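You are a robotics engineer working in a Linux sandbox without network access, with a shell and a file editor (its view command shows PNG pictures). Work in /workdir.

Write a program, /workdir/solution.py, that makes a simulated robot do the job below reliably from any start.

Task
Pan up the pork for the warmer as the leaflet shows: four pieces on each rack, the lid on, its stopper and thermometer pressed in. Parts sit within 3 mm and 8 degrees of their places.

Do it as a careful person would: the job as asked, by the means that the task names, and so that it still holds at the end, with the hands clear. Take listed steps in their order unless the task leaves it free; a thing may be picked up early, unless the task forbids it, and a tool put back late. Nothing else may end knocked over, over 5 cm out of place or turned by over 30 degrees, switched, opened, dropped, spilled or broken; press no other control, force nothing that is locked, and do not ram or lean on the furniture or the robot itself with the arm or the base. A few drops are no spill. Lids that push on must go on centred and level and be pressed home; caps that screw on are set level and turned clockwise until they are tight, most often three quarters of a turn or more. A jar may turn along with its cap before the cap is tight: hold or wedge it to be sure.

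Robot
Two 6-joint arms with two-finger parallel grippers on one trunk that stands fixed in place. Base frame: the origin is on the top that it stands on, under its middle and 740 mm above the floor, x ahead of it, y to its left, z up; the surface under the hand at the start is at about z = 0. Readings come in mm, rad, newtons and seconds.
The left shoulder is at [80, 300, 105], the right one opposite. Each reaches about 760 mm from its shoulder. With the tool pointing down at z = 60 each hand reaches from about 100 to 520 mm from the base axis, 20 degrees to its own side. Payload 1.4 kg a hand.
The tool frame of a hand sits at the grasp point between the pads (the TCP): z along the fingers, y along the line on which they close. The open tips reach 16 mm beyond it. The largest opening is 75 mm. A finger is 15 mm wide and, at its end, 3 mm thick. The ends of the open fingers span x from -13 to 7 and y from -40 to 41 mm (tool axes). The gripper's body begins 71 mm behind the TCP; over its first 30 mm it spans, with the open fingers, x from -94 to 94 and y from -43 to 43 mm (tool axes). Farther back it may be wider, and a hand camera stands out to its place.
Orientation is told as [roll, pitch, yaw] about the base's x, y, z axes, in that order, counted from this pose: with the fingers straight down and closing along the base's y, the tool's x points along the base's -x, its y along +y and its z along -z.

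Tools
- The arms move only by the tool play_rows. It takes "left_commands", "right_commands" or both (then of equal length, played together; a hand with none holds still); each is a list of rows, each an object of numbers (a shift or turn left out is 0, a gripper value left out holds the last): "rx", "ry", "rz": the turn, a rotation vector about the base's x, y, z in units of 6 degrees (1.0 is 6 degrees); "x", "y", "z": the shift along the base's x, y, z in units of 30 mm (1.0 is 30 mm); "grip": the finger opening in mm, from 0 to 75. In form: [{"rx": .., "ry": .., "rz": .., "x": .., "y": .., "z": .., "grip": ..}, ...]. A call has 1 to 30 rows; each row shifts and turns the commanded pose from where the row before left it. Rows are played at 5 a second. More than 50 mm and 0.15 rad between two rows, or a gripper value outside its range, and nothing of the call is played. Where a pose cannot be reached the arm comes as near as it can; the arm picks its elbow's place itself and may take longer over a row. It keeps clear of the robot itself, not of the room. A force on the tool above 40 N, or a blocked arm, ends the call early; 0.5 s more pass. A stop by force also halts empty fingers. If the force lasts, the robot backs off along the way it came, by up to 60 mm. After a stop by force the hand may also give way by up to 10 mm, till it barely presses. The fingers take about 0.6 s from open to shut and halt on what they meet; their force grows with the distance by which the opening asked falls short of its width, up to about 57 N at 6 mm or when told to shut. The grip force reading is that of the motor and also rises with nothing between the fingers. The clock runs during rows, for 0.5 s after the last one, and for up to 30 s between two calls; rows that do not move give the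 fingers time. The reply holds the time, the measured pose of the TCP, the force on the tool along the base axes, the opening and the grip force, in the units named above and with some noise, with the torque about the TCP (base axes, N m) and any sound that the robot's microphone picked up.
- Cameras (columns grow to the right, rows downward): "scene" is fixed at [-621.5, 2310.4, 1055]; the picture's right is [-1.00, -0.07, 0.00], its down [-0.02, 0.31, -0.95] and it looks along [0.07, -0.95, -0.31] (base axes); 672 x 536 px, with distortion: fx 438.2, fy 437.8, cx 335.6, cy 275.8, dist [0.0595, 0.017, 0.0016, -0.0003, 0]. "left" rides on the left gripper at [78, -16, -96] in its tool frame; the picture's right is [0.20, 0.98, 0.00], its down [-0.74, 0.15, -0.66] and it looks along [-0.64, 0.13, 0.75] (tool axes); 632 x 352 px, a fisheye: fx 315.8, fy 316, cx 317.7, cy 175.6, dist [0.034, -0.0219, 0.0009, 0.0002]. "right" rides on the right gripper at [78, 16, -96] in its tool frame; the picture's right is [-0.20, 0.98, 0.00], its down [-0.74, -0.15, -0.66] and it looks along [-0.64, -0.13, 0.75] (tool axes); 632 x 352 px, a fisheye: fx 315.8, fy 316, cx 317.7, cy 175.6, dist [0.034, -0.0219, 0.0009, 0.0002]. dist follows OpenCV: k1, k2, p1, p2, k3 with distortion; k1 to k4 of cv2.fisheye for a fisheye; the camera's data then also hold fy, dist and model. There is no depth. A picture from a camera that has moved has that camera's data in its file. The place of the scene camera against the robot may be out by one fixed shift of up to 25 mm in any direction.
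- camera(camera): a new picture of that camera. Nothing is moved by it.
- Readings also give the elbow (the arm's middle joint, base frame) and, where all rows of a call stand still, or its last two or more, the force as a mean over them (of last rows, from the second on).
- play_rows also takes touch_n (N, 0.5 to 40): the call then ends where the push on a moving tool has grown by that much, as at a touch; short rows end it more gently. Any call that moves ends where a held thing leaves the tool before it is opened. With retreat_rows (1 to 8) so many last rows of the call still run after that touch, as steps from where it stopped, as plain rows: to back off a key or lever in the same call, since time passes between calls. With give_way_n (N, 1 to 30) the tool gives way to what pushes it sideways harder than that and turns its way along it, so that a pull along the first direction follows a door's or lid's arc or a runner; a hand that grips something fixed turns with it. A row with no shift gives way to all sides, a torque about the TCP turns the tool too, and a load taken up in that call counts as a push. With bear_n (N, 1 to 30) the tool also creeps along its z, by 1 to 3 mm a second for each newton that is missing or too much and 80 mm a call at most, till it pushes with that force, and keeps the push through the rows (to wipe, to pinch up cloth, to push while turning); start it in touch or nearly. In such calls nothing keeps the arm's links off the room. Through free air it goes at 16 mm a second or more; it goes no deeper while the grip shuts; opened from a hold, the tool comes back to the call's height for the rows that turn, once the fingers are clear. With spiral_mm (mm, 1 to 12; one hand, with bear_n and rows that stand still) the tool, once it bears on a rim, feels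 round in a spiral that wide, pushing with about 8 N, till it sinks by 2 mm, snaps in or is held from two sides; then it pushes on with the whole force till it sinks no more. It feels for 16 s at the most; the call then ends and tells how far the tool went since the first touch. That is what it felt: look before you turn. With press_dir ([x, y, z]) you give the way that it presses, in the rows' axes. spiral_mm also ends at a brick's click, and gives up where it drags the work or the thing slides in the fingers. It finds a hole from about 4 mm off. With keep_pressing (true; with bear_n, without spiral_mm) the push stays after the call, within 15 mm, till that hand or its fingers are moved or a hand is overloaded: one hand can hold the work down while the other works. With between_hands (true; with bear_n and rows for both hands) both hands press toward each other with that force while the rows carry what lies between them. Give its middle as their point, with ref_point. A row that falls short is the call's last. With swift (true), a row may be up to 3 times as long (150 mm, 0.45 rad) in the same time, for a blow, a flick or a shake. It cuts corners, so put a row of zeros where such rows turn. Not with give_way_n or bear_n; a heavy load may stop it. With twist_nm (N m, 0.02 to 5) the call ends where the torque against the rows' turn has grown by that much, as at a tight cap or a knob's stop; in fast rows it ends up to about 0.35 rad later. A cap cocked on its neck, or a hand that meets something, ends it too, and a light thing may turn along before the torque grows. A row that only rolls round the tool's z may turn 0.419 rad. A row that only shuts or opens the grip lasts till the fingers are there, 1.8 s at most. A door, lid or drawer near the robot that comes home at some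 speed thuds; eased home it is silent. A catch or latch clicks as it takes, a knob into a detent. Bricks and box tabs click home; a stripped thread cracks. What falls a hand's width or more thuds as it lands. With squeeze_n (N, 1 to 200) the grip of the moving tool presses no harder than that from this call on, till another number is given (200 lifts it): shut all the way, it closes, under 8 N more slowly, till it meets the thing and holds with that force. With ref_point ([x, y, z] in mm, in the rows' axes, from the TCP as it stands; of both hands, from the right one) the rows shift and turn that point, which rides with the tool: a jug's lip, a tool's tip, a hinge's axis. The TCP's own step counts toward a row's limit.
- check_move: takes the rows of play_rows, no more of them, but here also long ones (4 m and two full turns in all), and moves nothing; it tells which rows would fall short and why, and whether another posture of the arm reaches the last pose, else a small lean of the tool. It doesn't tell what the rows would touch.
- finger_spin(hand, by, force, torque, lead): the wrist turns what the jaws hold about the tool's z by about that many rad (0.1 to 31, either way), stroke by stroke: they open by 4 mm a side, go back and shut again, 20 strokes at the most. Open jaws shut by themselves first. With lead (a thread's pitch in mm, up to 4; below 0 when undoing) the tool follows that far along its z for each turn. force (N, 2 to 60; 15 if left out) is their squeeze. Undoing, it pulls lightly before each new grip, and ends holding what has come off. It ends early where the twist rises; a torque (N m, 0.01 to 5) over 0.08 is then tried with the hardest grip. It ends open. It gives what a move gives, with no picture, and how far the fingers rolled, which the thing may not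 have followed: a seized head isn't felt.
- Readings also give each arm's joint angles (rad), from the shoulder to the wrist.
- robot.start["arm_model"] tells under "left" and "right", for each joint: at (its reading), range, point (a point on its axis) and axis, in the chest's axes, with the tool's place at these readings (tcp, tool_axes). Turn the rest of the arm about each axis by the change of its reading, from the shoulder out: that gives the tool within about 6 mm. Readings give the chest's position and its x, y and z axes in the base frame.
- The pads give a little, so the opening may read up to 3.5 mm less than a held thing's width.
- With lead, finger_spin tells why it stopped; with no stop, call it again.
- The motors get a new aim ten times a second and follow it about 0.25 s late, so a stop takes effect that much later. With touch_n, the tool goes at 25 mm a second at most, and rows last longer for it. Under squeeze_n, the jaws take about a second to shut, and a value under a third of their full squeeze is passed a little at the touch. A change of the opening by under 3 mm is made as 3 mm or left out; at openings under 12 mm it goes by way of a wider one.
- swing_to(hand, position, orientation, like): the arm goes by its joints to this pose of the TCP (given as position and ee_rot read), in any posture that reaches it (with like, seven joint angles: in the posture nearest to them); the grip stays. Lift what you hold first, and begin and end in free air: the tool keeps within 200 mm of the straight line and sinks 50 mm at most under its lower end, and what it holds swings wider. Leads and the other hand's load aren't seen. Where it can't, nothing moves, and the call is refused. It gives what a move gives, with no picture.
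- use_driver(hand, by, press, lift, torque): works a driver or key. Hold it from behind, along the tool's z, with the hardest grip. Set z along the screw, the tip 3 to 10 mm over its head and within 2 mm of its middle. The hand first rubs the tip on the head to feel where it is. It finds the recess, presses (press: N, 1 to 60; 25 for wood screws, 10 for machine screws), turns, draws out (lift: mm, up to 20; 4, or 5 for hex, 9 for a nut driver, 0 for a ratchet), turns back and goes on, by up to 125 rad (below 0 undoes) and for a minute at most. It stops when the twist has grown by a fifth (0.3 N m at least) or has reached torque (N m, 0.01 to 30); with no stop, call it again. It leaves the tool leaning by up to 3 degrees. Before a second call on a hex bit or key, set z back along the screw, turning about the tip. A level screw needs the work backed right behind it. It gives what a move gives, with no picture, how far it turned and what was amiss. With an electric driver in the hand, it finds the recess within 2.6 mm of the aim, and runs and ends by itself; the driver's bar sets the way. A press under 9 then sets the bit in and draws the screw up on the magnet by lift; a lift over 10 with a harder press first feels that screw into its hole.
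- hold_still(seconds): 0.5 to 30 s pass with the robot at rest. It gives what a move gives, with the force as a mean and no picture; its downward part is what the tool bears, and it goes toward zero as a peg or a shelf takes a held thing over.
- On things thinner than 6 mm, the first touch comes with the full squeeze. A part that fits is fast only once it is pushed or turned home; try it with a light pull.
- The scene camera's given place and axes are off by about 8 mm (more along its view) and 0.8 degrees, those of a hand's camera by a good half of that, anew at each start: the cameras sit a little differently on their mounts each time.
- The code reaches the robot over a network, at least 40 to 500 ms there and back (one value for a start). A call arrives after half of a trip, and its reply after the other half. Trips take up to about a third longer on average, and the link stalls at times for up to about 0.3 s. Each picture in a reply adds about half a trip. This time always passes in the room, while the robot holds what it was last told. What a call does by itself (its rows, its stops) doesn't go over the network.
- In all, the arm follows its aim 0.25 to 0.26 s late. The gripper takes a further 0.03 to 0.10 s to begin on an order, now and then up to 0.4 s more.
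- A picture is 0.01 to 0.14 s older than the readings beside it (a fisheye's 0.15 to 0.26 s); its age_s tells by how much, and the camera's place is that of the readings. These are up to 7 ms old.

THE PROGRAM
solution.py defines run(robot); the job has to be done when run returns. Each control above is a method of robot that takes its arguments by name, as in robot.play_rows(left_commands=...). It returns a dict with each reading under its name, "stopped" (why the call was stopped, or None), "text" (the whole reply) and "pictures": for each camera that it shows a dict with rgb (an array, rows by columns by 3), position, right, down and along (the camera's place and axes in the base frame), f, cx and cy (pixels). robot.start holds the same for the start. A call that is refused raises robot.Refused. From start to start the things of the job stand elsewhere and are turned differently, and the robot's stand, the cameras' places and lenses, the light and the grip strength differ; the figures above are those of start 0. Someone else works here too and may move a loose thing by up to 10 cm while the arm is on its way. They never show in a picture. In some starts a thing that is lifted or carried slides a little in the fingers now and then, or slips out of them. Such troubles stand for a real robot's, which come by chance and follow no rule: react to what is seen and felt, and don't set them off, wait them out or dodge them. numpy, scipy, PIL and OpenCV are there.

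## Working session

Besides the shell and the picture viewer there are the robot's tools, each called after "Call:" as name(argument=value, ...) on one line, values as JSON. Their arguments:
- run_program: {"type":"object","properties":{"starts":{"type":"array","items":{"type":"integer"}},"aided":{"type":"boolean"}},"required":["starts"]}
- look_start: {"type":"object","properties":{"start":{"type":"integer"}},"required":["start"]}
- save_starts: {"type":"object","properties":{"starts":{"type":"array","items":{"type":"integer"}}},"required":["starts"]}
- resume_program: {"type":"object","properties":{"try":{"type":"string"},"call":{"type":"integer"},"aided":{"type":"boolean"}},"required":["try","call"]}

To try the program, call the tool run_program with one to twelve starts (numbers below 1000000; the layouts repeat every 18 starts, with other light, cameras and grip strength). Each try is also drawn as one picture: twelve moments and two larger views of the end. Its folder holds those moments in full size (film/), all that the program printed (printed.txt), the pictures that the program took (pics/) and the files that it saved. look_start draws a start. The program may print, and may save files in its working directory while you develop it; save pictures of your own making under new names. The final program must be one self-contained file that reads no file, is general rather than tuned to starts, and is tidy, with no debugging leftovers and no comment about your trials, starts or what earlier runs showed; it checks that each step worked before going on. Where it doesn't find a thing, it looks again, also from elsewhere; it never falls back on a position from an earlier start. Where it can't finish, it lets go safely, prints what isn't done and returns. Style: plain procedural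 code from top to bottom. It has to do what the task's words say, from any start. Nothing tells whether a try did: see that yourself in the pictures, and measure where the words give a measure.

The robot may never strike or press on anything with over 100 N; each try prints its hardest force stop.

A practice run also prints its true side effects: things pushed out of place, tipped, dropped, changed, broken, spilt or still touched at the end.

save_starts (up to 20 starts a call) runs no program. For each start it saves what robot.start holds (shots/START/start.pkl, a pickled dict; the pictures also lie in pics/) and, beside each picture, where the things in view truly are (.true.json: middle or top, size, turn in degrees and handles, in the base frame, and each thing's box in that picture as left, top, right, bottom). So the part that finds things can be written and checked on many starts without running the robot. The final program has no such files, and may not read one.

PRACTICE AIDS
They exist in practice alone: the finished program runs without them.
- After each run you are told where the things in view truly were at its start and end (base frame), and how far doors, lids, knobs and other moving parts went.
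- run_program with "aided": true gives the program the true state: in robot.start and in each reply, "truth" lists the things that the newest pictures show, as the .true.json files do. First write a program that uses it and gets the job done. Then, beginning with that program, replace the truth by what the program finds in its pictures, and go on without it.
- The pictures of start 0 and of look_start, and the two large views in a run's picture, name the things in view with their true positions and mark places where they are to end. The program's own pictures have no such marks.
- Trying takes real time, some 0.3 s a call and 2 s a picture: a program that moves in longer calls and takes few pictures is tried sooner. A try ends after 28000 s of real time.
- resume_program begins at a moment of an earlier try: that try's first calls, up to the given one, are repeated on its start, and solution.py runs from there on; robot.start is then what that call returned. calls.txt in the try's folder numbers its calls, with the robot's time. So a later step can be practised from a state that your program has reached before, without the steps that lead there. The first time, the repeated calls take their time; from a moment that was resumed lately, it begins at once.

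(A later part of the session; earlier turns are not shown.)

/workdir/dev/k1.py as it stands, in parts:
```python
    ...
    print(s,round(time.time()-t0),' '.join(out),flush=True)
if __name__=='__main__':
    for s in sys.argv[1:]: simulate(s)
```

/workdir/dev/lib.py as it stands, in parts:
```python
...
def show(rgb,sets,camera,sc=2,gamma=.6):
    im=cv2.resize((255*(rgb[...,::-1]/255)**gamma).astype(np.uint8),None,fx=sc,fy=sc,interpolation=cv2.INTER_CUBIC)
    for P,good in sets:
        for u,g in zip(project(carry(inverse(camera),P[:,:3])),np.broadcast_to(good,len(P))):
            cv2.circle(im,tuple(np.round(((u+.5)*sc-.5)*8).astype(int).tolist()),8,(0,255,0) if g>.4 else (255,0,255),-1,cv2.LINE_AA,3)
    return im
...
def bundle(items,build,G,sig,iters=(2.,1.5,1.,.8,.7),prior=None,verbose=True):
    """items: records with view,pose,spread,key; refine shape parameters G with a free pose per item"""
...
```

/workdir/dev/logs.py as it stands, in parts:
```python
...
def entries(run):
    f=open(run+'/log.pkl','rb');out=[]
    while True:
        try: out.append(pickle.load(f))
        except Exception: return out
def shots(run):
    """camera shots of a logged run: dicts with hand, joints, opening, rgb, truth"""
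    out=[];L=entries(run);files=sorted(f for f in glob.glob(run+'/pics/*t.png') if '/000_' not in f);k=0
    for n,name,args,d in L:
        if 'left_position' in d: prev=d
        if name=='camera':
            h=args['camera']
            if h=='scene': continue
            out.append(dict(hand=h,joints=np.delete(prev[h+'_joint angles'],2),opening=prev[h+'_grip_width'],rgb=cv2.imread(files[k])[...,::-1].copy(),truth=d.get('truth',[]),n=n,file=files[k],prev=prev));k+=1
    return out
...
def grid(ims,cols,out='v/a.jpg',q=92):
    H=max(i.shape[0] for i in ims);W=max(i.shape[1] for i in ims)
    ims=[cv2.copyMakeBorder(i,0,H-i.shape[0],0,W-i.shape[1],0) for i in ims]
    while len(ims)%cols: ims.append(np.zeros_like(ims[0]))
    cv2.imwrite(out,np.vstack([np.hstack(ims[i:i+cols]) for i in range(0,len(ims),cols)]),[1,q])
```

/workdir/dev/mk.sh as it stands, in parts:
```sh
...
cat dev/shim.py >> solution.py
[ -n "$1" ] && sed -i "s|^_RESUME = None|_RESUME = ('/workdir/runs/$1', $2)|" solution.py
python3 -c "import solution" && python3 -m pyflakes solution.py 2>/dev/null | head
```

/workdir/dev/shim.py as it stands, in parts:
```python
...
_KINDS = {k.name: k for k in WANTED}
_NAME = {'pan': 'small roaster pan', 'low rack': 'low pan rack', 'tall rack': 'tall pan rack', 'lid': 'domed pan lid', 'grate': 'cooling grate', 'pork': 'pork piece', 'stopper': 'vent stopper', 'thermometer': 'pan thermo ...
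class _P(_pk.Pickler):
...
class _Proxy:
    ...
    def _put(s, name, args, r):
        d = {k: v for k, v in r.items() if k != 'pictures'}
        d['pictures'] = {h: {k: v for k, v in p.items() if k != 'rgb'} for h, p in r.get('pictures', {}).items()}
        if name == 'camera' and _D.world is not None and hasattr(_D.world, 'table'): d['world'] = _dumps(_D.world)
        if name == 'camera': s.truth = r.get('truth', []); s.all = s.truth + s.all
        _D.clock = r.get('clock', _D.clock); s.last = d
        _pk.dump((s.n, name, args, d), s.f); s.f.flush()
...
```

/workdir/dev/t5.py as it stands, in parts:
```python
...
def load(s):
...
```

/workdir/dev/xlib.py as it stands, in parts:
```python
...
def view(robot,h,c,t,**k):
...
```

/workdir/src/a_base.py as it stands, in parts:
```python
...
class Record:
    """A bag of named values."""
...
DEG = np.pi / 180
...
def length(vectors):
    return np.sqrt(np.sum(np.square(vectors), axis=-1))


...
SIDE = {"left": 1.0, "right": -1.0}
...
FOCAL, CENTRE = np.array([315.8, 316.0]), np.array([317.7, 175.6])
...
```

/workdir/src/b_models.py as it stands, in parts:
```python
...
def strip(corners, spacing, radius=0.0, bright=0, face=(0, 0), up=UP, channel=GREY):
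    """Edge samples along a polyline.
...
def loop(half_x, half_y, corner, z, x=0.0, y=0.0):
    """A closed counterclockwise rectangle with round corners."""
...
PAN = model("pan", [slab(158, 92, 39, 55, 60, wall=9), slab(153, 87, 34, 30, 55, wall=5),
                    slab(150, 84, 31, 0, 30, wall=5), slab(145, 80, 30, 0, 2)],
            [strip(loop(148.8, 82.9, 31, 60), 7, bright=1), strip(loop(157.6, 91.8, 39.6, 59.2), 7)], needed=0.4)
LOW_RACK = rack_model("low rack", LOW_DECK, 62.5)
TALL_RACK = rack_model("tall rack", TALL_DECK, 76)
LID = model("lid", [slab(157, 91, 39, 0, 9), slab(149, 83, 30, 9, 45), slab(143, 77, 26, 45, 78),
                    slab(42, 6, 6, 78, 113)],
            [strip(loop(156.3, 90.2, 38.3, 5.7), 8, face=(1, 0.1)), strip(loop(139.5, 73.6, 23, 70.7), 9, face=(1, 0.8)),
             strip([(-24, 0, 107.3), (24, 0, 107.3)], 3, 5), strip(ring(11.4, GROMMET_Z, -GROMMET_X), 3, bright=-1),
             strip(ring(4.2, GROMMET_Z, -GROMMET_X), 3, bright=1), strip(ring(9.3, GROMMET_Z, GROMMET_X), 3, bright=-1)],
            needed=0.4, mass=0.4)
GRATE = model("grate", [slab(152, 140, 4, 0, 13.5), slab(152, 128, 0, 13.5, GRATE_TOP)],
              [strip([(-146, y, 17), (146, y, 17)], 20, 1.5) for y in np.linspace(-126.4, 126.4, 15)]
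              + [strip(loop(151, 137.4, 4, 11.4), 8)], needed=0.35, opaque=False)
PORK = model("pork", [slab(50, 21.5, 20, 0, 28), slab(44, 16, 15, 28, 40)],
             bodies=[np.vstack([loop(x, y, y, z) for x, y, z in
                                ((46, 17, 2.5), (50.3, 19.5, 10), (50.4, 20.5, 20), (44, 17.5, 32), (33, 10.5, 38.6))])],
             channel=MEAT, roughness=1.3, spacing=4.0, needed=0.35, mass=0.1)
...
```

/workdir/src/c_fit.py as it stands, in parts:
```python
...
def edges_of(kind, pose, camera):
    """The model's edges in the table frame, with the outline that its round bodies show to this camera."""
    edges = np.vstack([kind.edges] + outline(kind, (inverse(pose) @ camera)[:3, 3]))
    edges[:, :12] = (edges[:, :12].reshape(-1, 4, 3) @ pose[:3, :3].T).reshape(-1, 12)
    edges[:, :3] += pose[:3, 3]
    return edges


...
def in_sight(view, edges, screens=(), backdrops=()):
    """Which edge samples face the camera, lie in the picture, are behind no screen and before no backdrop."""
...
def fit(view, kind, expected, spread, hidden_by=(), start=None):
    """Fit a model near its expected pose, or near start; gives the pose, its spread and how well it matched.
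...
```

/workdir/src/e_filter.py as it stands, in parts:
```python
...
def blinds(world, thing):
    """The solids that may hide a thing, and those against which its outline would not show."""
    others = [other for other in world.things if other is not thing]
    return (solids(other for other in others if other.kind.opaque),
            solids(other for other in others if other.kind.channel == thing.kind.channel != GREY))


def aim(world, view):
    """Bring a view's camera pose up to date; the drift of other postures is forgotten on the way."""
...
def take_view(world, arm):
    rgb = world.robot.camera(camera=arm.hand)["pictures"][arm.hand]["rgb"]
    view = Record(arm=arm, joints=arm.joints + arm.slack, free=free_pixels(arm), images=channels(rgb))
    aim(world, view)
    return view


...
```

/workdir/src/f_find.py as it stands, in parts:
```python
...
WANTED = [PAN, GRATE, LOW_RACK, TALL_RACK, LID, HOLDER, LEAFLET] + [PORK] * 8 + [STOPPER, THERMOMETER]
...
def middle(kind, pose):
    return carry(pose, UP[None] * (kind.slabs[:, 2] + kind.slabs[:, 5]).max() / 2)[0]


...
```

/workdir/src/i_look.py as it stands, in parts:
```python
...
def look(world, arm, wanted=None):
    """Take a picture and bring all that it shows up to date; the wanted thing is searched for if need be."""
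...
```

View /workdir/v/a.jpg

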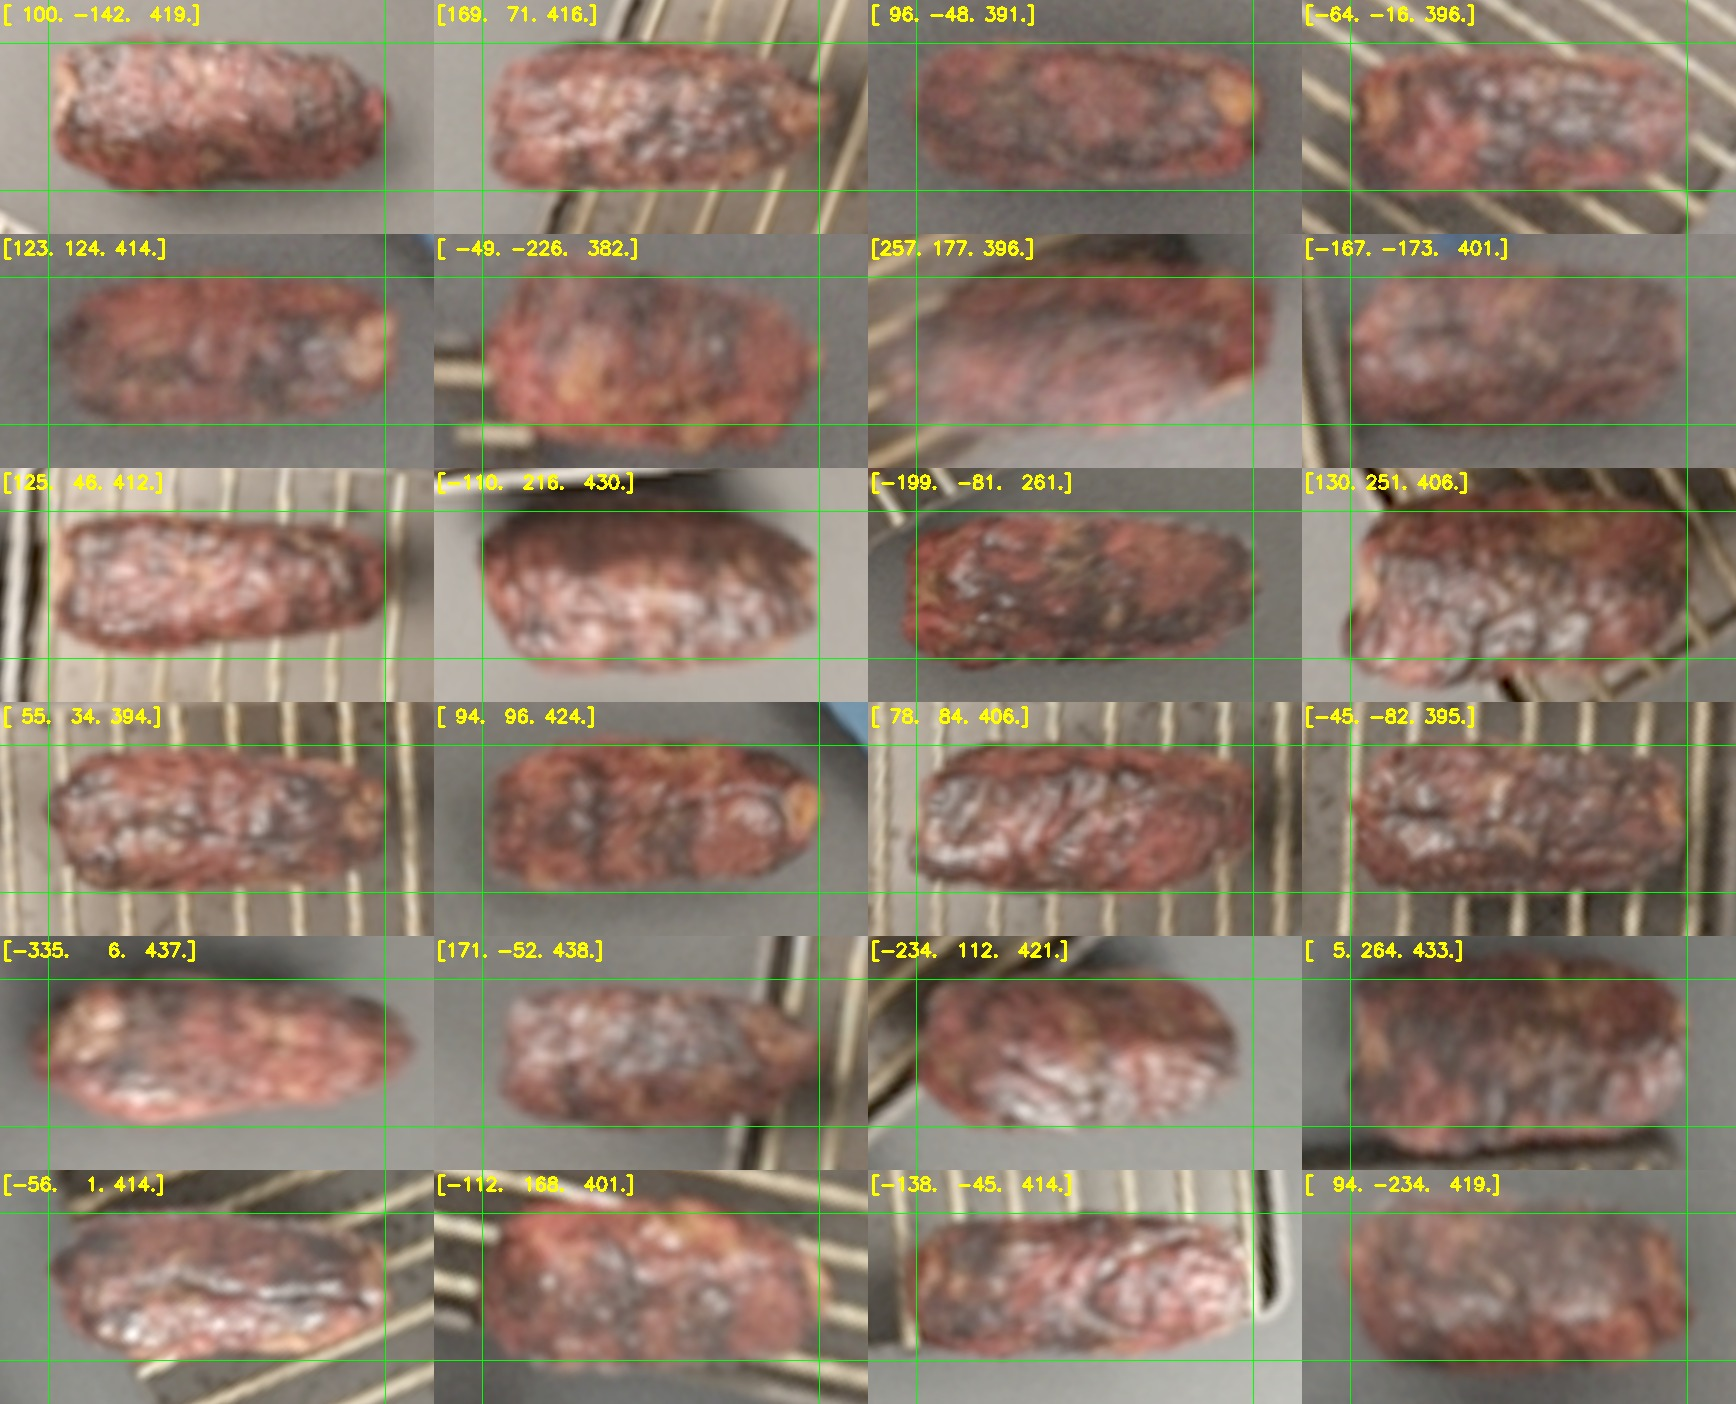

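```bash
cd /workdir; cat > dev/snap.py <<'E'
from lib import *
import io
_KINDS={k.name:k for k in WANTED}
NAME={'pan':'small roaster pan','low rack':'low pan rack','tall rack':'tall pan rack','lid':'domed pan lid','grate':'cooling grate','pork':'pork piece','stopper':'vent stopper','thermometer':'pan thermometer','leaflet':'leaflet'}
def loads(b,robot=None):
    u=pickle.Unpickler(io.BytesIO(b));u.persistent_load=lambda k:Record if k=='Record' else robot if k=='robot' else _KINDS[k];return u.load()
_R={}
def snaps(run):
    if run not in _R:
        L=[e for e in entries('/workdir/runs/'+run) if e[1]=='camera' and e[2]['camera']!='scene'];files=sorted(f for f in glob.glob('/workdir/runs/'+run+'/pics/*t.png') if '/000_' not in f)
        files=files[len(files)-len(L):]
        _R[run]={n:(a['camera'],d,f) for (n,_,a,d),f in zip(L,files) if 'world' in d}
    return _R[run]
def snap(run,n):
    """world as it was before the picture of call n, its arm, the picture and the truth"""
    h,d,f=snaps(run)[n];rgb=cv2.imread(f)[...,::-1].copy()
    w=loads(d['world'],Record(camera=lambda camera:{'pictures':{camera:{'rgb':rgb}}}));return w,w.arms[h],rgb,d.get('truth',[])
def one(w,kind): return [t for t in w.things if t.kind is kind][0]
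def true_of(w,t,T):
    us=[u for u in T if u['name']==NAME.get(t.kind.name)];c=middle(t.kind,w.gauge@t.pose)
    return min(us,key=lambda u:length(c-u['centre'])) if us else None
def label(im,s): cv2.putText(im,str(s),(5,im.shape[0]-8),0,.7,(0,255,255),2);return im
if __name__=='__main__':
    import sys
    kinds=[_KINDS[k.replace('_',' ')] for k in sys.argv[1].split(',')];ims=[]
    for a in sys.argv[2:]:
        if 'start' in a: run=a;continue
        w,arm,rgb,T=snap(run,int(a));v=look(w,arm);aim(w,v);sets=[]
        for t in w.things:
            if t.kind in kinds and t.pose is not None:
                f=fit(v,t.kind,t.pose,np.diag([.3,.3,.3,.002,.002,.002])**2,blinds(w,t))
                if hasattr(f,'edges'): sets.append((f.edges,f.found))
        ims.append(label(show(rgb,sets,v.camera,1.5),a))
    grid(ims,2)
E
cd dev; OMP_NUM_THREADS=1 python3 -c "
import os;os.chdir('/workdir');import sys;sys.argv='x pan 007_start4 66 82 123 219 222 233'.split();sys.path.insert(0,'dev');__name__='__main__';exec(open('dev/snap.py').read())"
```

```text
(no output)
```

View /workdir/v/a.jpg

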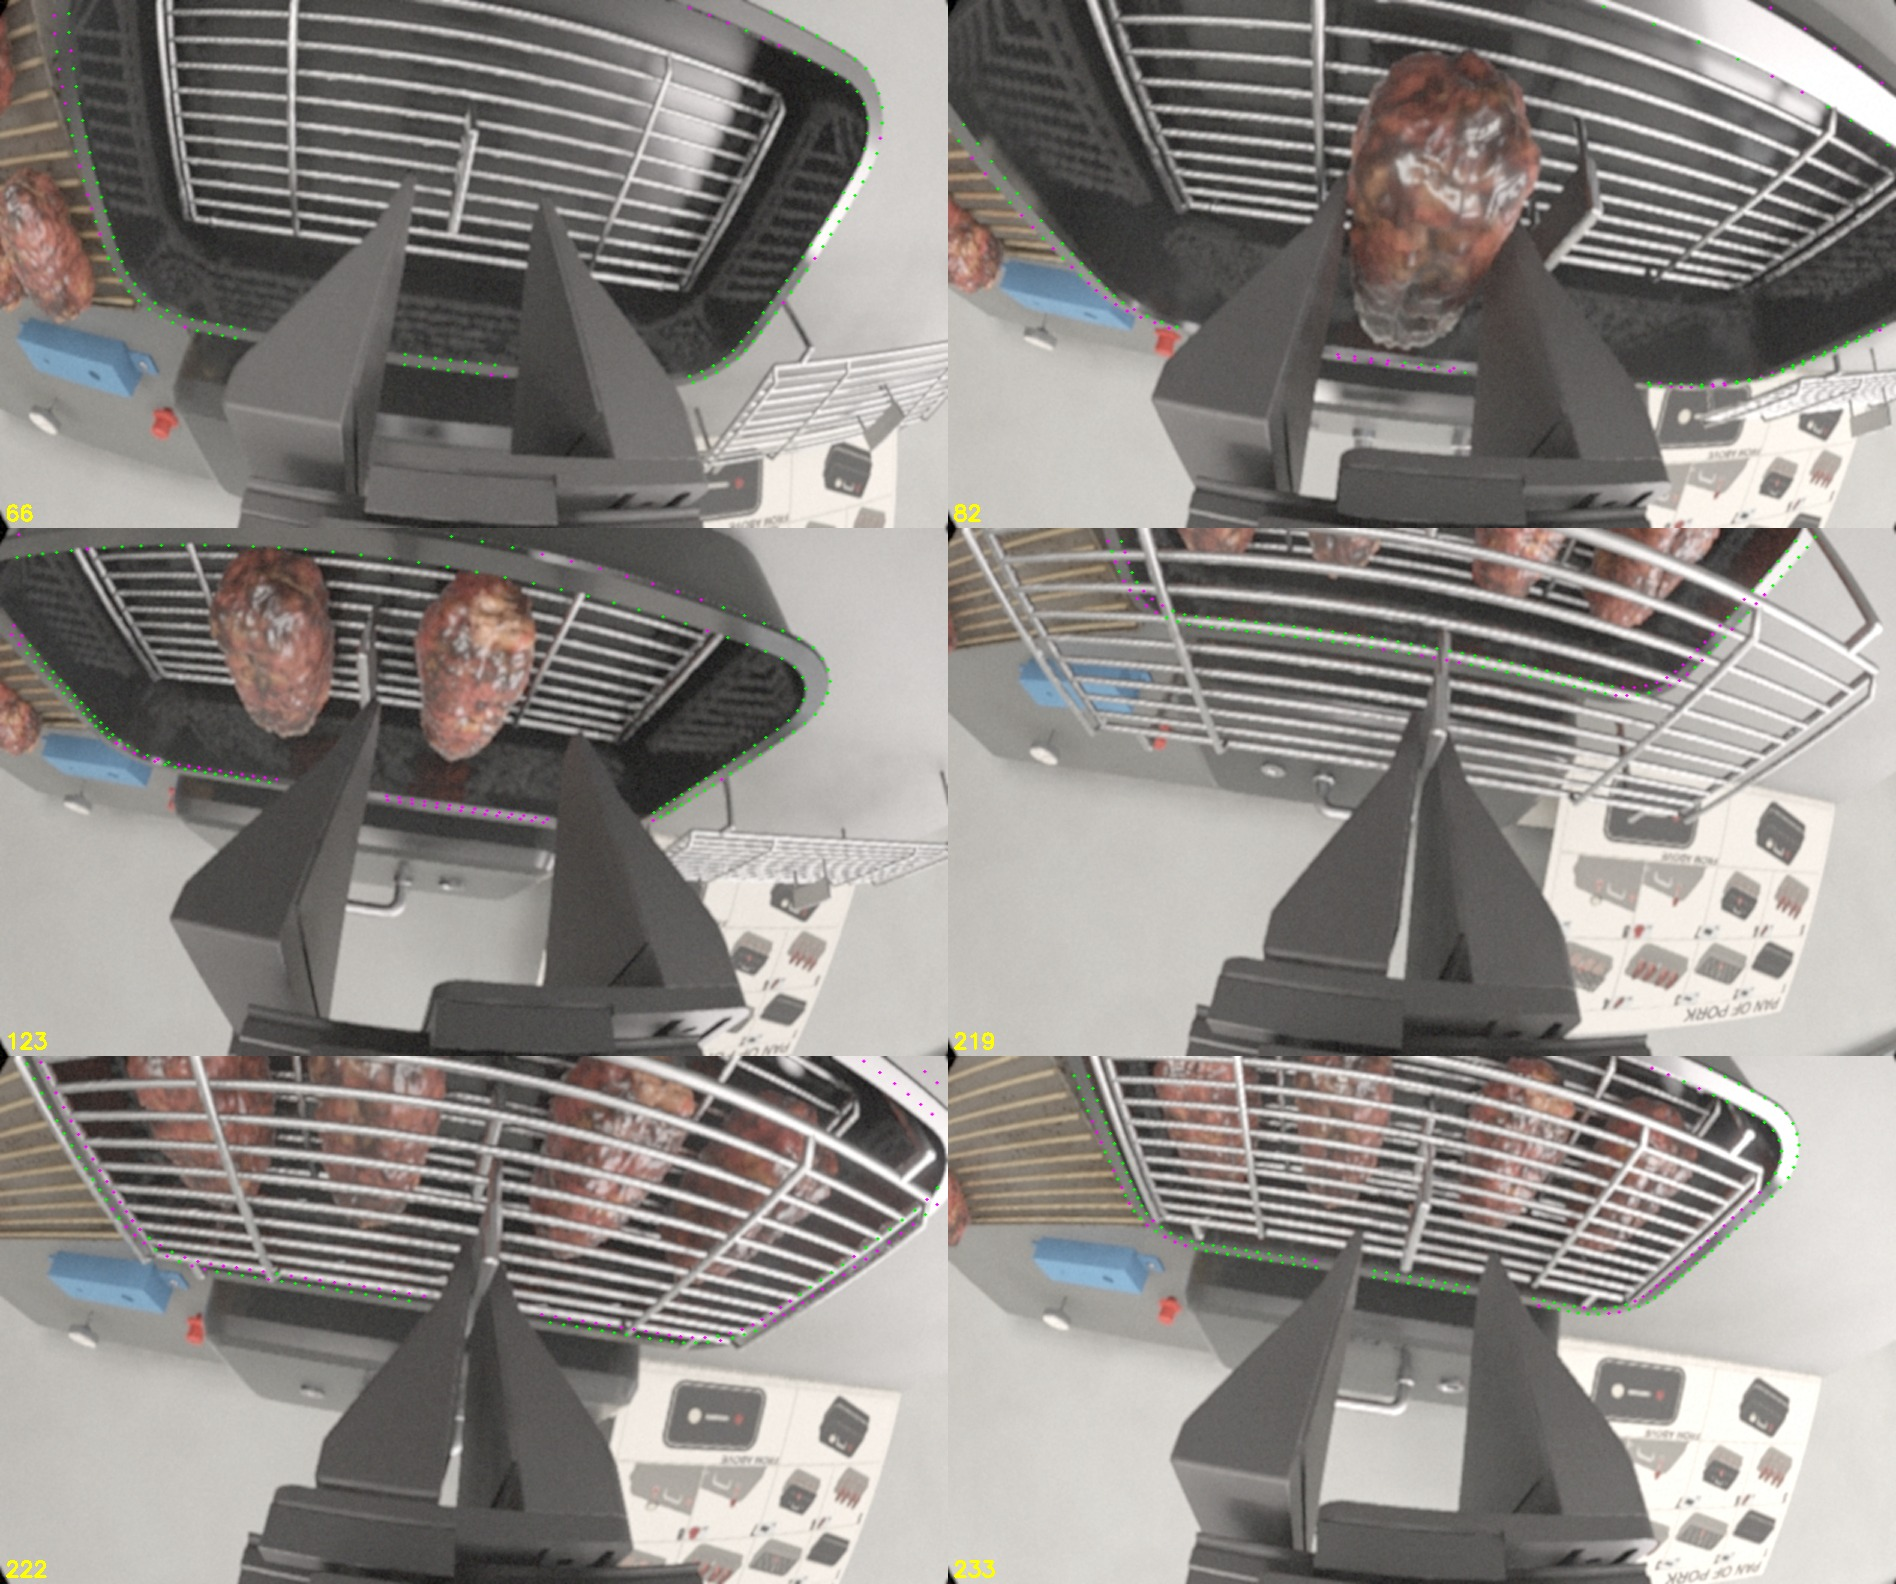

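```bash
cd /workdir; python3 - <<'E'
import pickle
for s in (0,1,4,9,15):
    d=pickle.load(open(f'shots/{s}/start.pkl','rb'))
    for h in ('left','right'):
        p=d['pictures'][h]; print(s,h,{k:v for k,v in p.items() if k not in('rgb','position','right','down','along')},p['rgb'].shape)
E
cat > dev/u2.py <<'E'
from snap import *
import sys
run=sys.argv[1]
for n in map(int,sys.argv[2:]):
    w,arm,rgb,T=snap(run,n);v=take_view(w,arm);o=f'{n} '
    for k in (PAN,LOW_RACK,TALL_RACK,GRATE):
        t=one(w,k)
        if t is arm.held: continue
        f=fit(v,k,t.pose,np.diag([3,3,3,.015,.015,.015])**2,blinds(w,t))
        if f.share>.3 and length(t.pose[:3,3]-v.camera[:3,3])<330: o+=f'| {k.name} {f.score:.2f} {f.step[:3].round(1)} {(f.step[3:]/DEG).round(1)}'
    print(o)
E
OMP_NUM_THREADS=1 python3 dev/u2.py 007_start4 66 68 78 82 95 108 111 123 152 181 183 186 206 233 260
```

```text
0 left {'f': 315.8, 'cx': 317.7, 'cy': 175.6, 'fy': 316.0, 'dist': array([ 0.034 , -0.0219,  0.0009,  0.0002]), 'model': 'fisheye', 'age_s': 0.186} (352, 632, 3)
0 right {'f': 315.8, 'cx': 317.7, 'cy': 175.6, 'fy': 316.0, 'dist': array([ 0.034 , -0.0219,  0.0009,  0.0002]), 'model': 'fisheye', 'age_s': 0.235} (352, 632, 3)
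1 left {'f': 315.8, 'cx': 317.7, 'cy': 175.6, 'fy': 316.0, 'dist': array([ 0.034 , -0.0219,  0.0009,  0.0002]), 'model': 'fisheye', 'age_s': 0.194} (352, 632, 3)
1 right {'f': 315.8, 'cx': 317.7, 'cy': 175.6, 'fy': 316.0, 'dist': array([ 0.034 , -0.0219,  0.0009,  0.0002]), 'model': 'fisheye', 'age_s': 0.2} (352, 632, 3)
4 left {'f': 315.8, 'cx': 317.7, 'cy': 175.6, 'fy': 316.0, 'dist': array([ 0.034 , -0.0219,  0.0009,  0.0002]), 'model': 'fisheye', 'age_s': 0.166} (352, 632, 3)
4 right {'f': 315.8, 'cx': 317.7, 'cy': 175.6, 'fy': 316.0, 'dist': array([ 0.034 , -0.0219,  0.0009,  0.0002]), 'model': 'fisheye', 'age_s': 0.259} (352, 632, 3)
9 left {'f': 315.8, 'cx': 317.7, 'cy': 175.6, 'fy': 316.0, 'dist': array([ 0.034 , -0.0219,  0.0009,  0.0002]), 'model': 'fisheye', 'age_s': 0.226} (352, 632, 3)
9 right {'f': 315.8, 'cx': 317.7, 'cy': 175.6, 'fy': 316.0, 'dist': array([ 0.034 , -0.0219,  0.0009,  0.0002]), 'model': 'fisheye', 'age_s': 0.233} (352, 632, 3)
15 left {'f': 315.8, 'cx': 317.7, 'cy': 175.6, 'fy': 316.0, 'dist': array([ 0.034 , -0.0219,  0.0009,  0.0002]), 'model': 'fisheye', 'age_s': 0.166} (352, 632, 3)
15 right {'f': 315.8, 'cx': 317.7, 'cy': 175.6, 'fy': 316.0, 'dist': array([ 0.034 , -0.0219,  0.0009,  0.0002]), 'model': 'fisheye', 'age_s': 0.224} (352, 632, 3)
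66 | pan 0.65 [-0.4  0.4  0.3] [ 0.1 -0.3 -0. ]| low rack 0.84 [ 0.1 -0.4  2.1] [ 0.  -0.2  0.1]
68 | grate 0.71 [ 2.1 -0.8 -2.8] [ 0.1 -0.1  0.3]
78 | pan 0.69 [-0.5  0.1 -0.5] [ 0.  -0.   0.1]| low rack 0.67 [-0.5 -0.5 -0.8] [-0.1  0.1 -0.1]
82 | pan 0.30 [ 0.8 -1.6 -2.7] [1.1 0.  0.3]| low rack 0.70 [ 0.3  0.2 -0.4] [0.1 0.  0.2]
95 | pan 0.30 [-2.4 -0.5 -0.9] [ 0.7  1.  -0.3]| low rack 0.75 [-0.   0.5 -0.2] [ 0.   0.  -0.1]
108 | pan 0.40 [ 2.2  3.5 -2.2] [ 0.1 -0.2  1.2]| low rack 0.90 [-0.2 -0.1 -0.4] [0.2 0.2 0.2]
111 | pan 0.27 [-0.   1.9 -4.1] [-0.1 -0.   0. ]| low rack 0.82 [-0.5 -0.1 -0.9] [0.1 0.  0.1]
123 | pan 0.42 [ 0.6  2.4 -1.4] [0.5 0.3 0.7]| low rack 0.84 [0.6 0.8 0.4] [ 0.1 -0.1  0.3]
152 | pan 0.25 [-3.2 -0.4  0.7] [0.4 0.6 0.6]| low rack 0.66 [ 0.1  0.8 -0. ] [0.1 0.  0.2]
181 | pan 0.24 [ 3.6 -0.7 -2.1] [0.9 0.3 0.9]
183 | pan 0.43 [ 4.9  1.6 -3.4] [-0.2 -2.  -0. ]| low rack 0.60 [-0.2  0.1 -0.1] [ 0.   0.  -0.4]
186 | pan 0.42 [ 2.   4.2 -3.4] [-0.  -0.1 -0.1]
206 | pan 0.43 [ 2.8  1.1 -2.1] [-0.4 -1.5 -0.4]
233 | pan 0.52 [5.  1.1 0.4] [-0.  -0.1  0.2]| low rack 0.32 [2.8 0.4 0.1] [ 0.  -0.1 -0. ]| tall rack 0.83 [-0.5  1.3  1.8] [ 0.  -0.5 -0.2]
260 | pan 0.39 [ 6.2  4.9 -0.8] [-0.1 -0.7  0.1]| tall rack 0.63 [ 0.1 -0.4  1. ] [ 0.1 -0.1  0. ]
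```

```bash
cd /workdir; cat > dev/u3.py <<'E'
from snap import *
import sys
run=sys.argv[1];ims=[]
for n in map(int,sys.argv[2:]):
    w,arm,rgb,T=snap(run,n);v=take_view(w,arm)
    t=one(w,PAN);f=fit(v,PAN,t.pose,np.diag([3,3,3,.015,.015,.015])**2,blinds(w,t))
    ims.append(label(show(rgb,[(f.edges,f.found)],v.camera,3),n))
grid(ims,1)
E
OMP_NUM_THREADS=1 python3 dev/u3.py 007_start4 95
```

```text
(no output)
```

View /workdir/v/a.jpg

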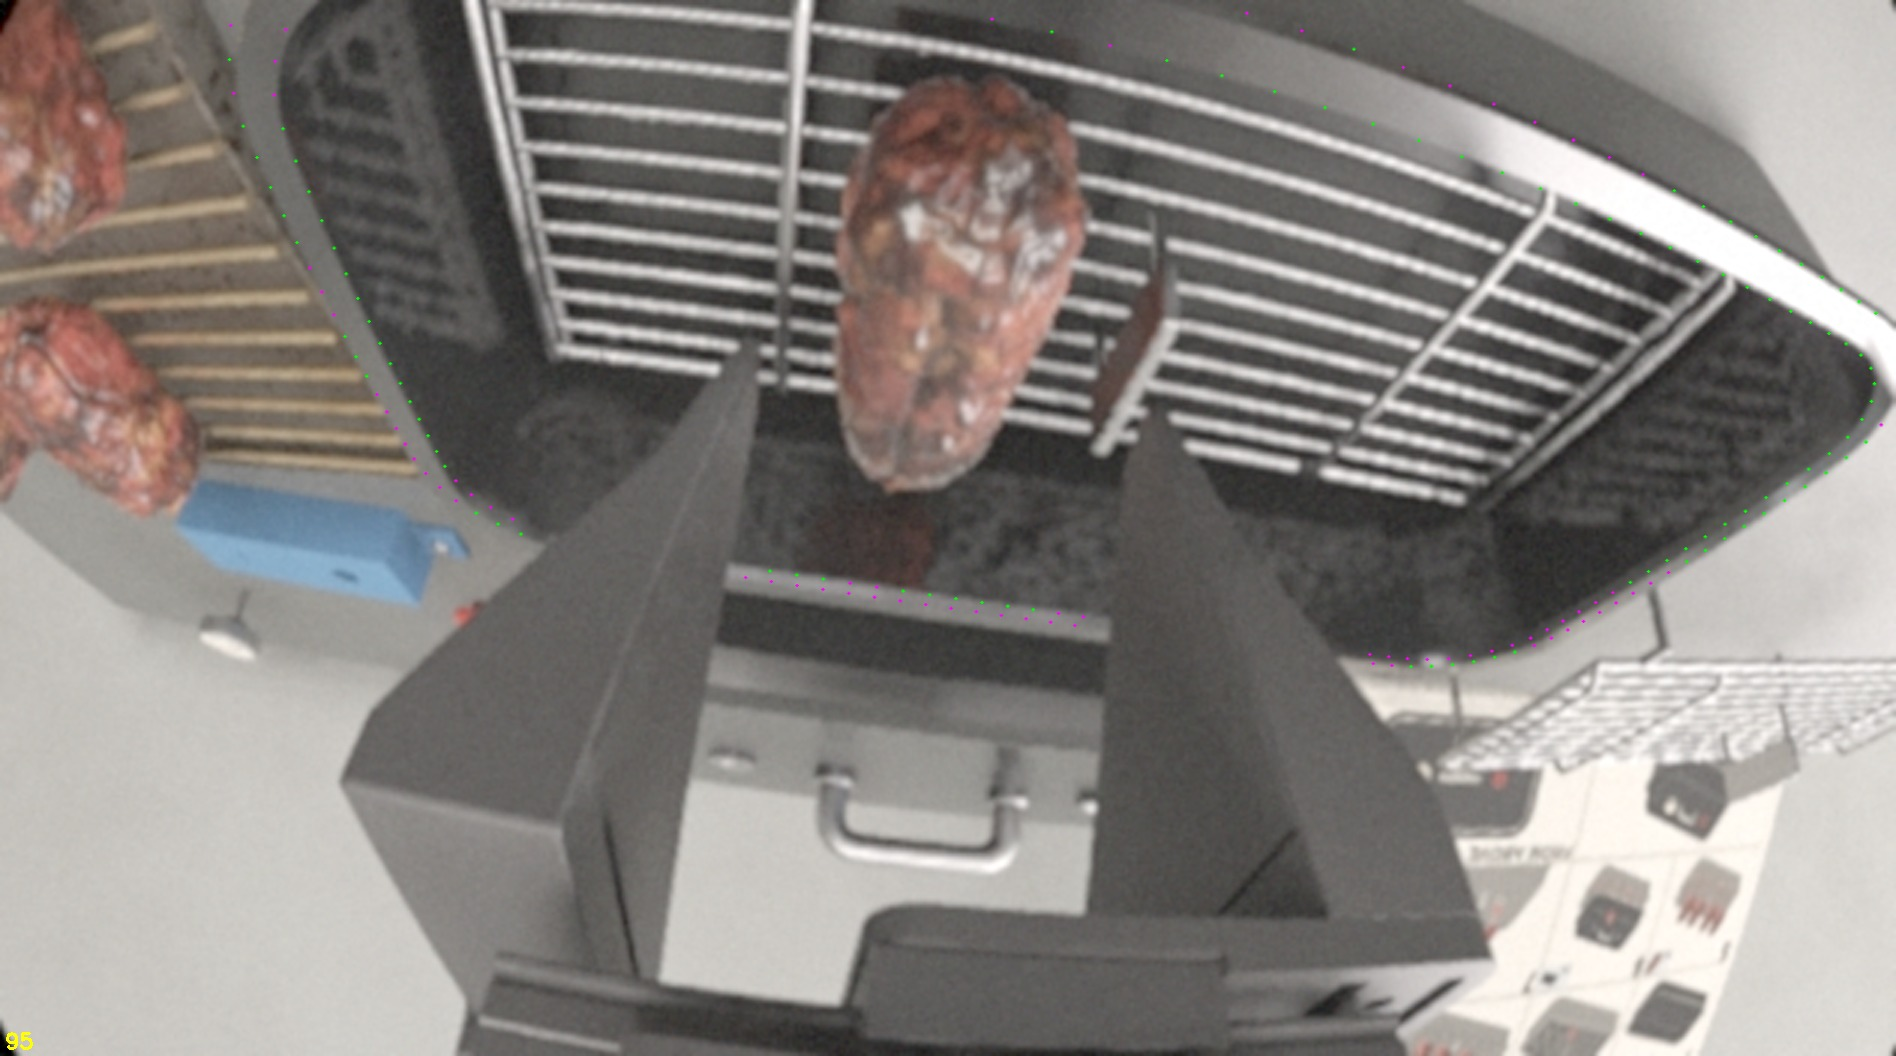

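```bash
cd /workdir; cat > dev/u4.py <<'E'
from snap import *
import lib,sys
for run in ('007_start4','007_start9','007_start15'):
  for hand in SIDE:
    items=[]
    for n,(h,d,f) in snaps(run).items():
        if h!=hand: continue
        w,arm,rgb,T=snap(run,n)
        if arm.held and arm.held.kind is not PORK: continue
        v=take_view(w,arm)
        for k in (PAN,LOW_RACK,GRATE):
            t=one(w,k)
            if length(t.pose[:3,3]-v.camera[:3,3])<260 and in_sight(v,edges_of(k,t.pose,v.camera),*blinds(w,t)).mean()>.45: items.append((v,k,t.pose,blinds(w,t)))
    items=items[:40];o=f'{run} {hand} {len(items)}'
    if not items: continue
    for s in (.98,.99,1,1.01,1.02):
        lib.FOCAL[:]=np.array([315.8,316])*s
        sc={}
        for v,k,p,b in items: sc.setdefault(k.name[:3],[]).append(fit(v,k,p,np.diag([3,3,3,.015,.015,.015])**2,b).score)
        o+=f' | {s}: '+' '.join(f'{k} {np.mean(x):.2f}' for k,x in sorted(sc.items()))
    lib.FOCAL[:]=[315.8,316];print(o)
E
OMP_NUM_THREADS=1 python3 dev/u4.py
```

```text
007_start4 left 19 | 0.98: low 0.68 pan 0.39 | 0.99: low 0.73 pan 0.41 | 1: low 0.74 pan 0.42 | 1.01: low 0.72 pan 0.44 | 1.02: low 0.69 pan 0.41
007_start9 left 23 | 0.98: low 0.73 pan 0.58 | 0.99: low 0.77 pan 0.59 | 1: low 0.79 pan 0.61 | 1.01: low 0.78 pan 0.57 | 1.02: low 0.75 pan 0.55
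007_start9 right 13 | 0.98: gra 0.65 low 0.73 pan 0.49 | 0.99: gra 0.50 low 0.78 pan 0.54 | 1: gra 0.62 low 0.80 pan 0.56 | 1.01: gra 0.69 low 0.80 pan 0.56 | 1.02: gra 0.71 low 0.76 pan 0.53
007_start15 left 40 | 0.98: gra 0.70 low 0.73 pan 0.50 | 0.99: gra 0.70 low 0.76 pan 0.54 | 1: gra 0.68 low 0.77 pan 0.54 | 1.01: gra 0.65 low 0.76 pan 0.51 | 1.02: gra 0.61 low 0.72 pan 0.49
```

```bash
cd /workdir; cat > dev/u5.py <<'E'
from snap import *
def build(G,key): return np.vstack([strip(loop(G['ix'],G['iy'],G['ir'],G['iz']),7,bright=1)[:118],strip(loop(G['ox'],G['oy'],G['or'],G['oz']),7)[:124]])
allit=[]
for run in ('007_start4','007_start9','007_start15'):
    items=[]
    for n,(h,d,f) in snaps(run).items():
        w,arm,rgb,T=snap(run,n)
        if arm.held and arm.held.kind is not PORK or one(w,TALL_RACK).place: continue
        t=one(w,PAN);v=take_view(w,arm)
        if length(t.pose[:3,3]-v.camera[:3,3])<330 and in_sight(v,edges_of(PAN,t.pose,v.camera),*blinds(w,t)).mean()>.45:
            items.append(Record(view=v,pose=t.pose.copy(),spread=np.diag([1.5,1.5,1.,.005,.005,.005])**2,key=0,screens=blinds(w,t)[0],n=n,rgb=rgb))
    print(run,len(items));allit+=items
    G=dict(ix=148.8,iy=82.9,ir=31,iz=60,ox=157.6,oy=91.8,oz=59.2);G['or']=39.6
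    bundle(items,build,G,{'*':3},iters=(3,2.5,2,2,1.5,1.5,1,1,.8,.7))
    if run=='007_start4': grid([label(show(it.rgb,[(it.edges,it.found)],it.view.camera,1.5),it.n) for it in items if it.n in (82,95,123,152)],2)
E
OMP_NUM_THREADS=1 python3 dev/u5.py
```

```text
007_start4 9
3 0.799; 2.5 0.798; 2 0.758; 2 0.77; 1.5 0.706; 1.5 0.725; 1 0.647; 1 0.692; 0.8 0.664; 0.7 0.651; {'ix': 148.81, 'iy': 83.1, 'ir': 30.65, 'iz': 59.86, 'ox': 157.21, 'oy': 93.17, 'oz': 59.54, 'or': 40.72}
007_start9 15
3 0.822; 2.5 0.827; 2 0.794; 2 0.81; 1.5 0.769; 1.5 0.793; 1 0.732; 1 0.748; 0.8 0.712; 0.7 0.689; {'ix': 149.29, 'iy': 82.96, 'ir': 30.72, 'iz': 59.74, 'ox': 158.23, 'oy': 91.99, 'oz': 58.61, 'or': 40.09}
007_start15 24
3 0.823; 2.5 0.8; 2 0.76; 2 0.779; 1.5 0.73; 1.5 0.758; 1 0.693; 1 0.718; 0.8 0.679; 0.7 0.662; {'ix': 149.17, 'iy': 83.16, 'ir': 31.4, 'iz': 59.26, 'ox': 157.07, 'oy': 92.18, 'oz': 59.31, 'or': 40.51}
```

View /workdir/v/a.jpg

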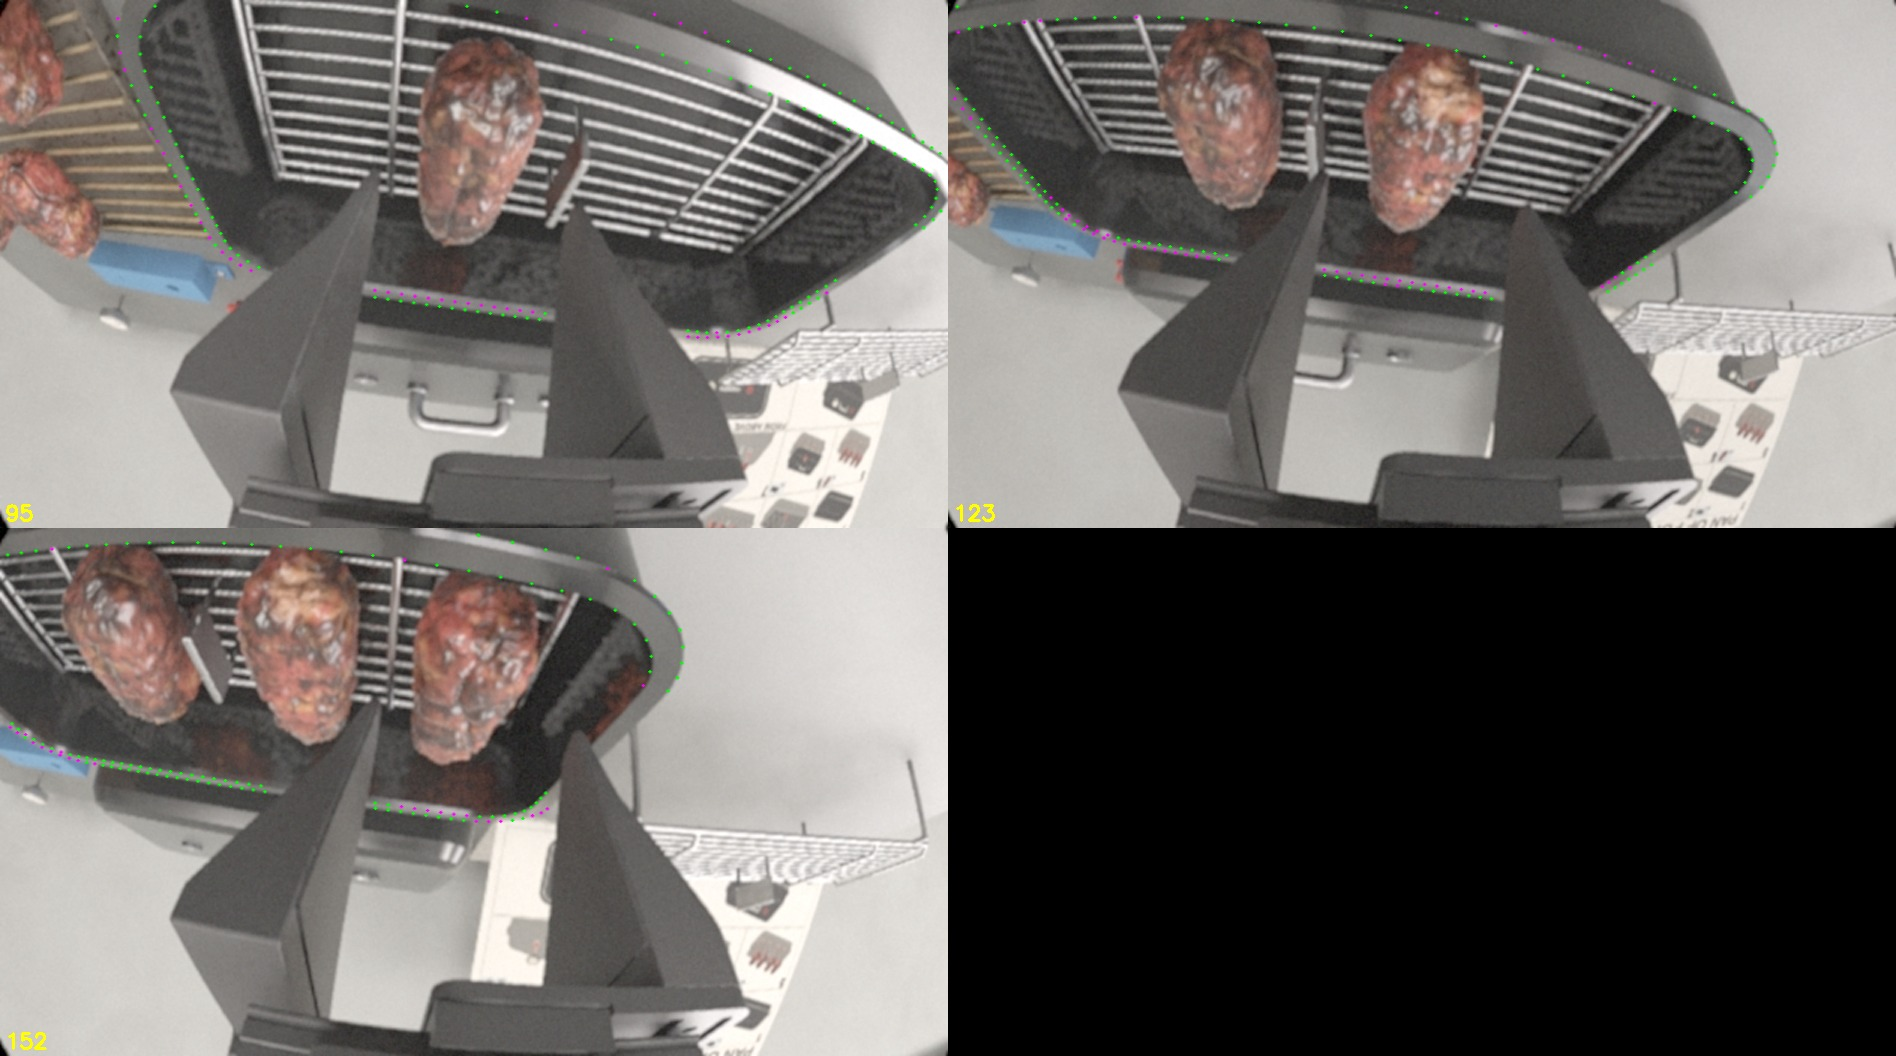

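```bash
cd /workdir; cat > dev/u6.py <<'E'
from snap import *
import lib,sys
def lin(s,c,b=.7):
    def f(rgb):
        g=cv2.GaussianBlur(np.float32(rgb).mean(2),(0,0),b)+c;return g/cv2.GaussianBlur(g,(0,0),s)
    return f
opts={'log':None,'lin4':lin(4,12),'lin8':lin(8,12),'lin8b':lin(8,12,.5),'lin16':lin(16,12),'log30':lambda rgb:1.2*np.log(cv2.GaussianBlur(np.float32(rgb).mean(2),(0,0),.7)+40)}
for run in ('007_start4','007_start9','007_start15'):
    items=[]
    for n,(h,d,f) in list(snaps(run).items())[:44]:
        w,arm,rgb,T=snap(run,n)
        if arm.held and arm.held.kind is not PORK: continue
        v=take_view(w,arm);v.rgb=rgb;v.log=v.images[0]
        for k in (PAN,LOW_RACK,GRATE,TALL_RACK,LID):
            t=one(w,k)
            if length(t.pose[:3,3]-v.camera[:3,3])<400 and in_sight(v,edges_of(k,t.pose,v.camera),*blinds(w,t)).mean()>.3: items.append((v,k,t.pose,blinds(w,t)))
    print(run)
    for name,fn in opts.items():
        sc={}
        for v,k,p,b in items:
            v.images[0]=fn(v.rgb) if fn else v.log
            f=fit(v,k,p,np.diag([2,2,2,.008,.008,.008])**2,b);sc.setdefault(k.name[:3],[]).append((f.score,f.surprise))
        print('  ',name,' | '.join(f'{k} {len(x)} {np.mean(x,0)[0]:.2f} {np.mean(x,0)[1]:.1f}' for k,x in sorted(sc.items())))
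E
OMP_NUM_THREADS=1 python3 dev/u6.py
```

```text
007_start4
   log gra 12 0.62 2.8 | low 15 0.69 0.7 | pan 28 0.45 4.7 | tal 15 0.43 1.9
   lin4 gra 12 0.63 3.9 | low 15 0.68 0.8 | pan 28 0.50 2.7 | tal 15 0.43 2.3
   lin8 gra 12 0.63 3.3 | low 15 0.69 0.8 | pan 28 0.51 2.7 | tal 15 0.43 2.1
   lin8b gra 12 0.65 3.3 | low 15 0.70 0.8 | pan 28 0.52 2.6 | tal 15 0.47 2.1
   lin16 gra 12 0.64 3.2 | low 15 0.69 0.8 | pan 28 0.51 3.3 | tal 15 0.43 2.1
   log30 gra 12 0.62 2.9 | low 15 0.68 0.7 | pan 28 0.47 4.2 | tal 15 0.43 2.0
007_start9
   log gra 6 0.76 1.5 | low 21 0.80 0.6 | pan 23 0.59 2.8 | tal 9 0.53 0.4
   lin4 gra 6 0.73 1.4 | low 21 0.79 0.6 | pan 23 0.50 1.3 | tal 9 0.51 0.4
   lin8 gra 6 0.74 1.4 | low 21 0.79 0.6 | pan 23 0.55 1.6 | tal 9 0.52 0.4
   lin8b gra 6 0.76 1.3 | low 21 0.79 0.6 | pan 23 0.57 1.6 | tal 9 0.54 0.4
   lin16 gra 6 0.74 1.3 | low 21 0.79 0.5 | pan 23 0.59 1.6 | tal 9 0.52 0.5
   log30 gra 6 0.74 1.4 | low 21 0.79 0.5 | pan 23 0.57 2.8 | tal 9 0.52 0.4
007_start15
   log gra 10 0.74 1.3 | low 33 0.78 0.6 | pan 35 0.51 2.1
   lin4 gra 10 0.71 1.4 | low 33 0.77 0.6 | pan 35 0.54 1.1
   lin8 gra 10 0.73 1.4 | low 33 0.78 0.6 | pan 35 0.57 1.2
   lin8b gra 10 0.74 1.4 | low 33 0.78 0.6 | pan 35 0.60 1.3
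   lin16 gra 10 0.73 1.4 | low 33 0.78 0.6 | pan 35 0.57 1.5
   log30 gra 10 0.73 1.2 | low 33 0.78 0.6 | pan 35 0.52 1.4
```

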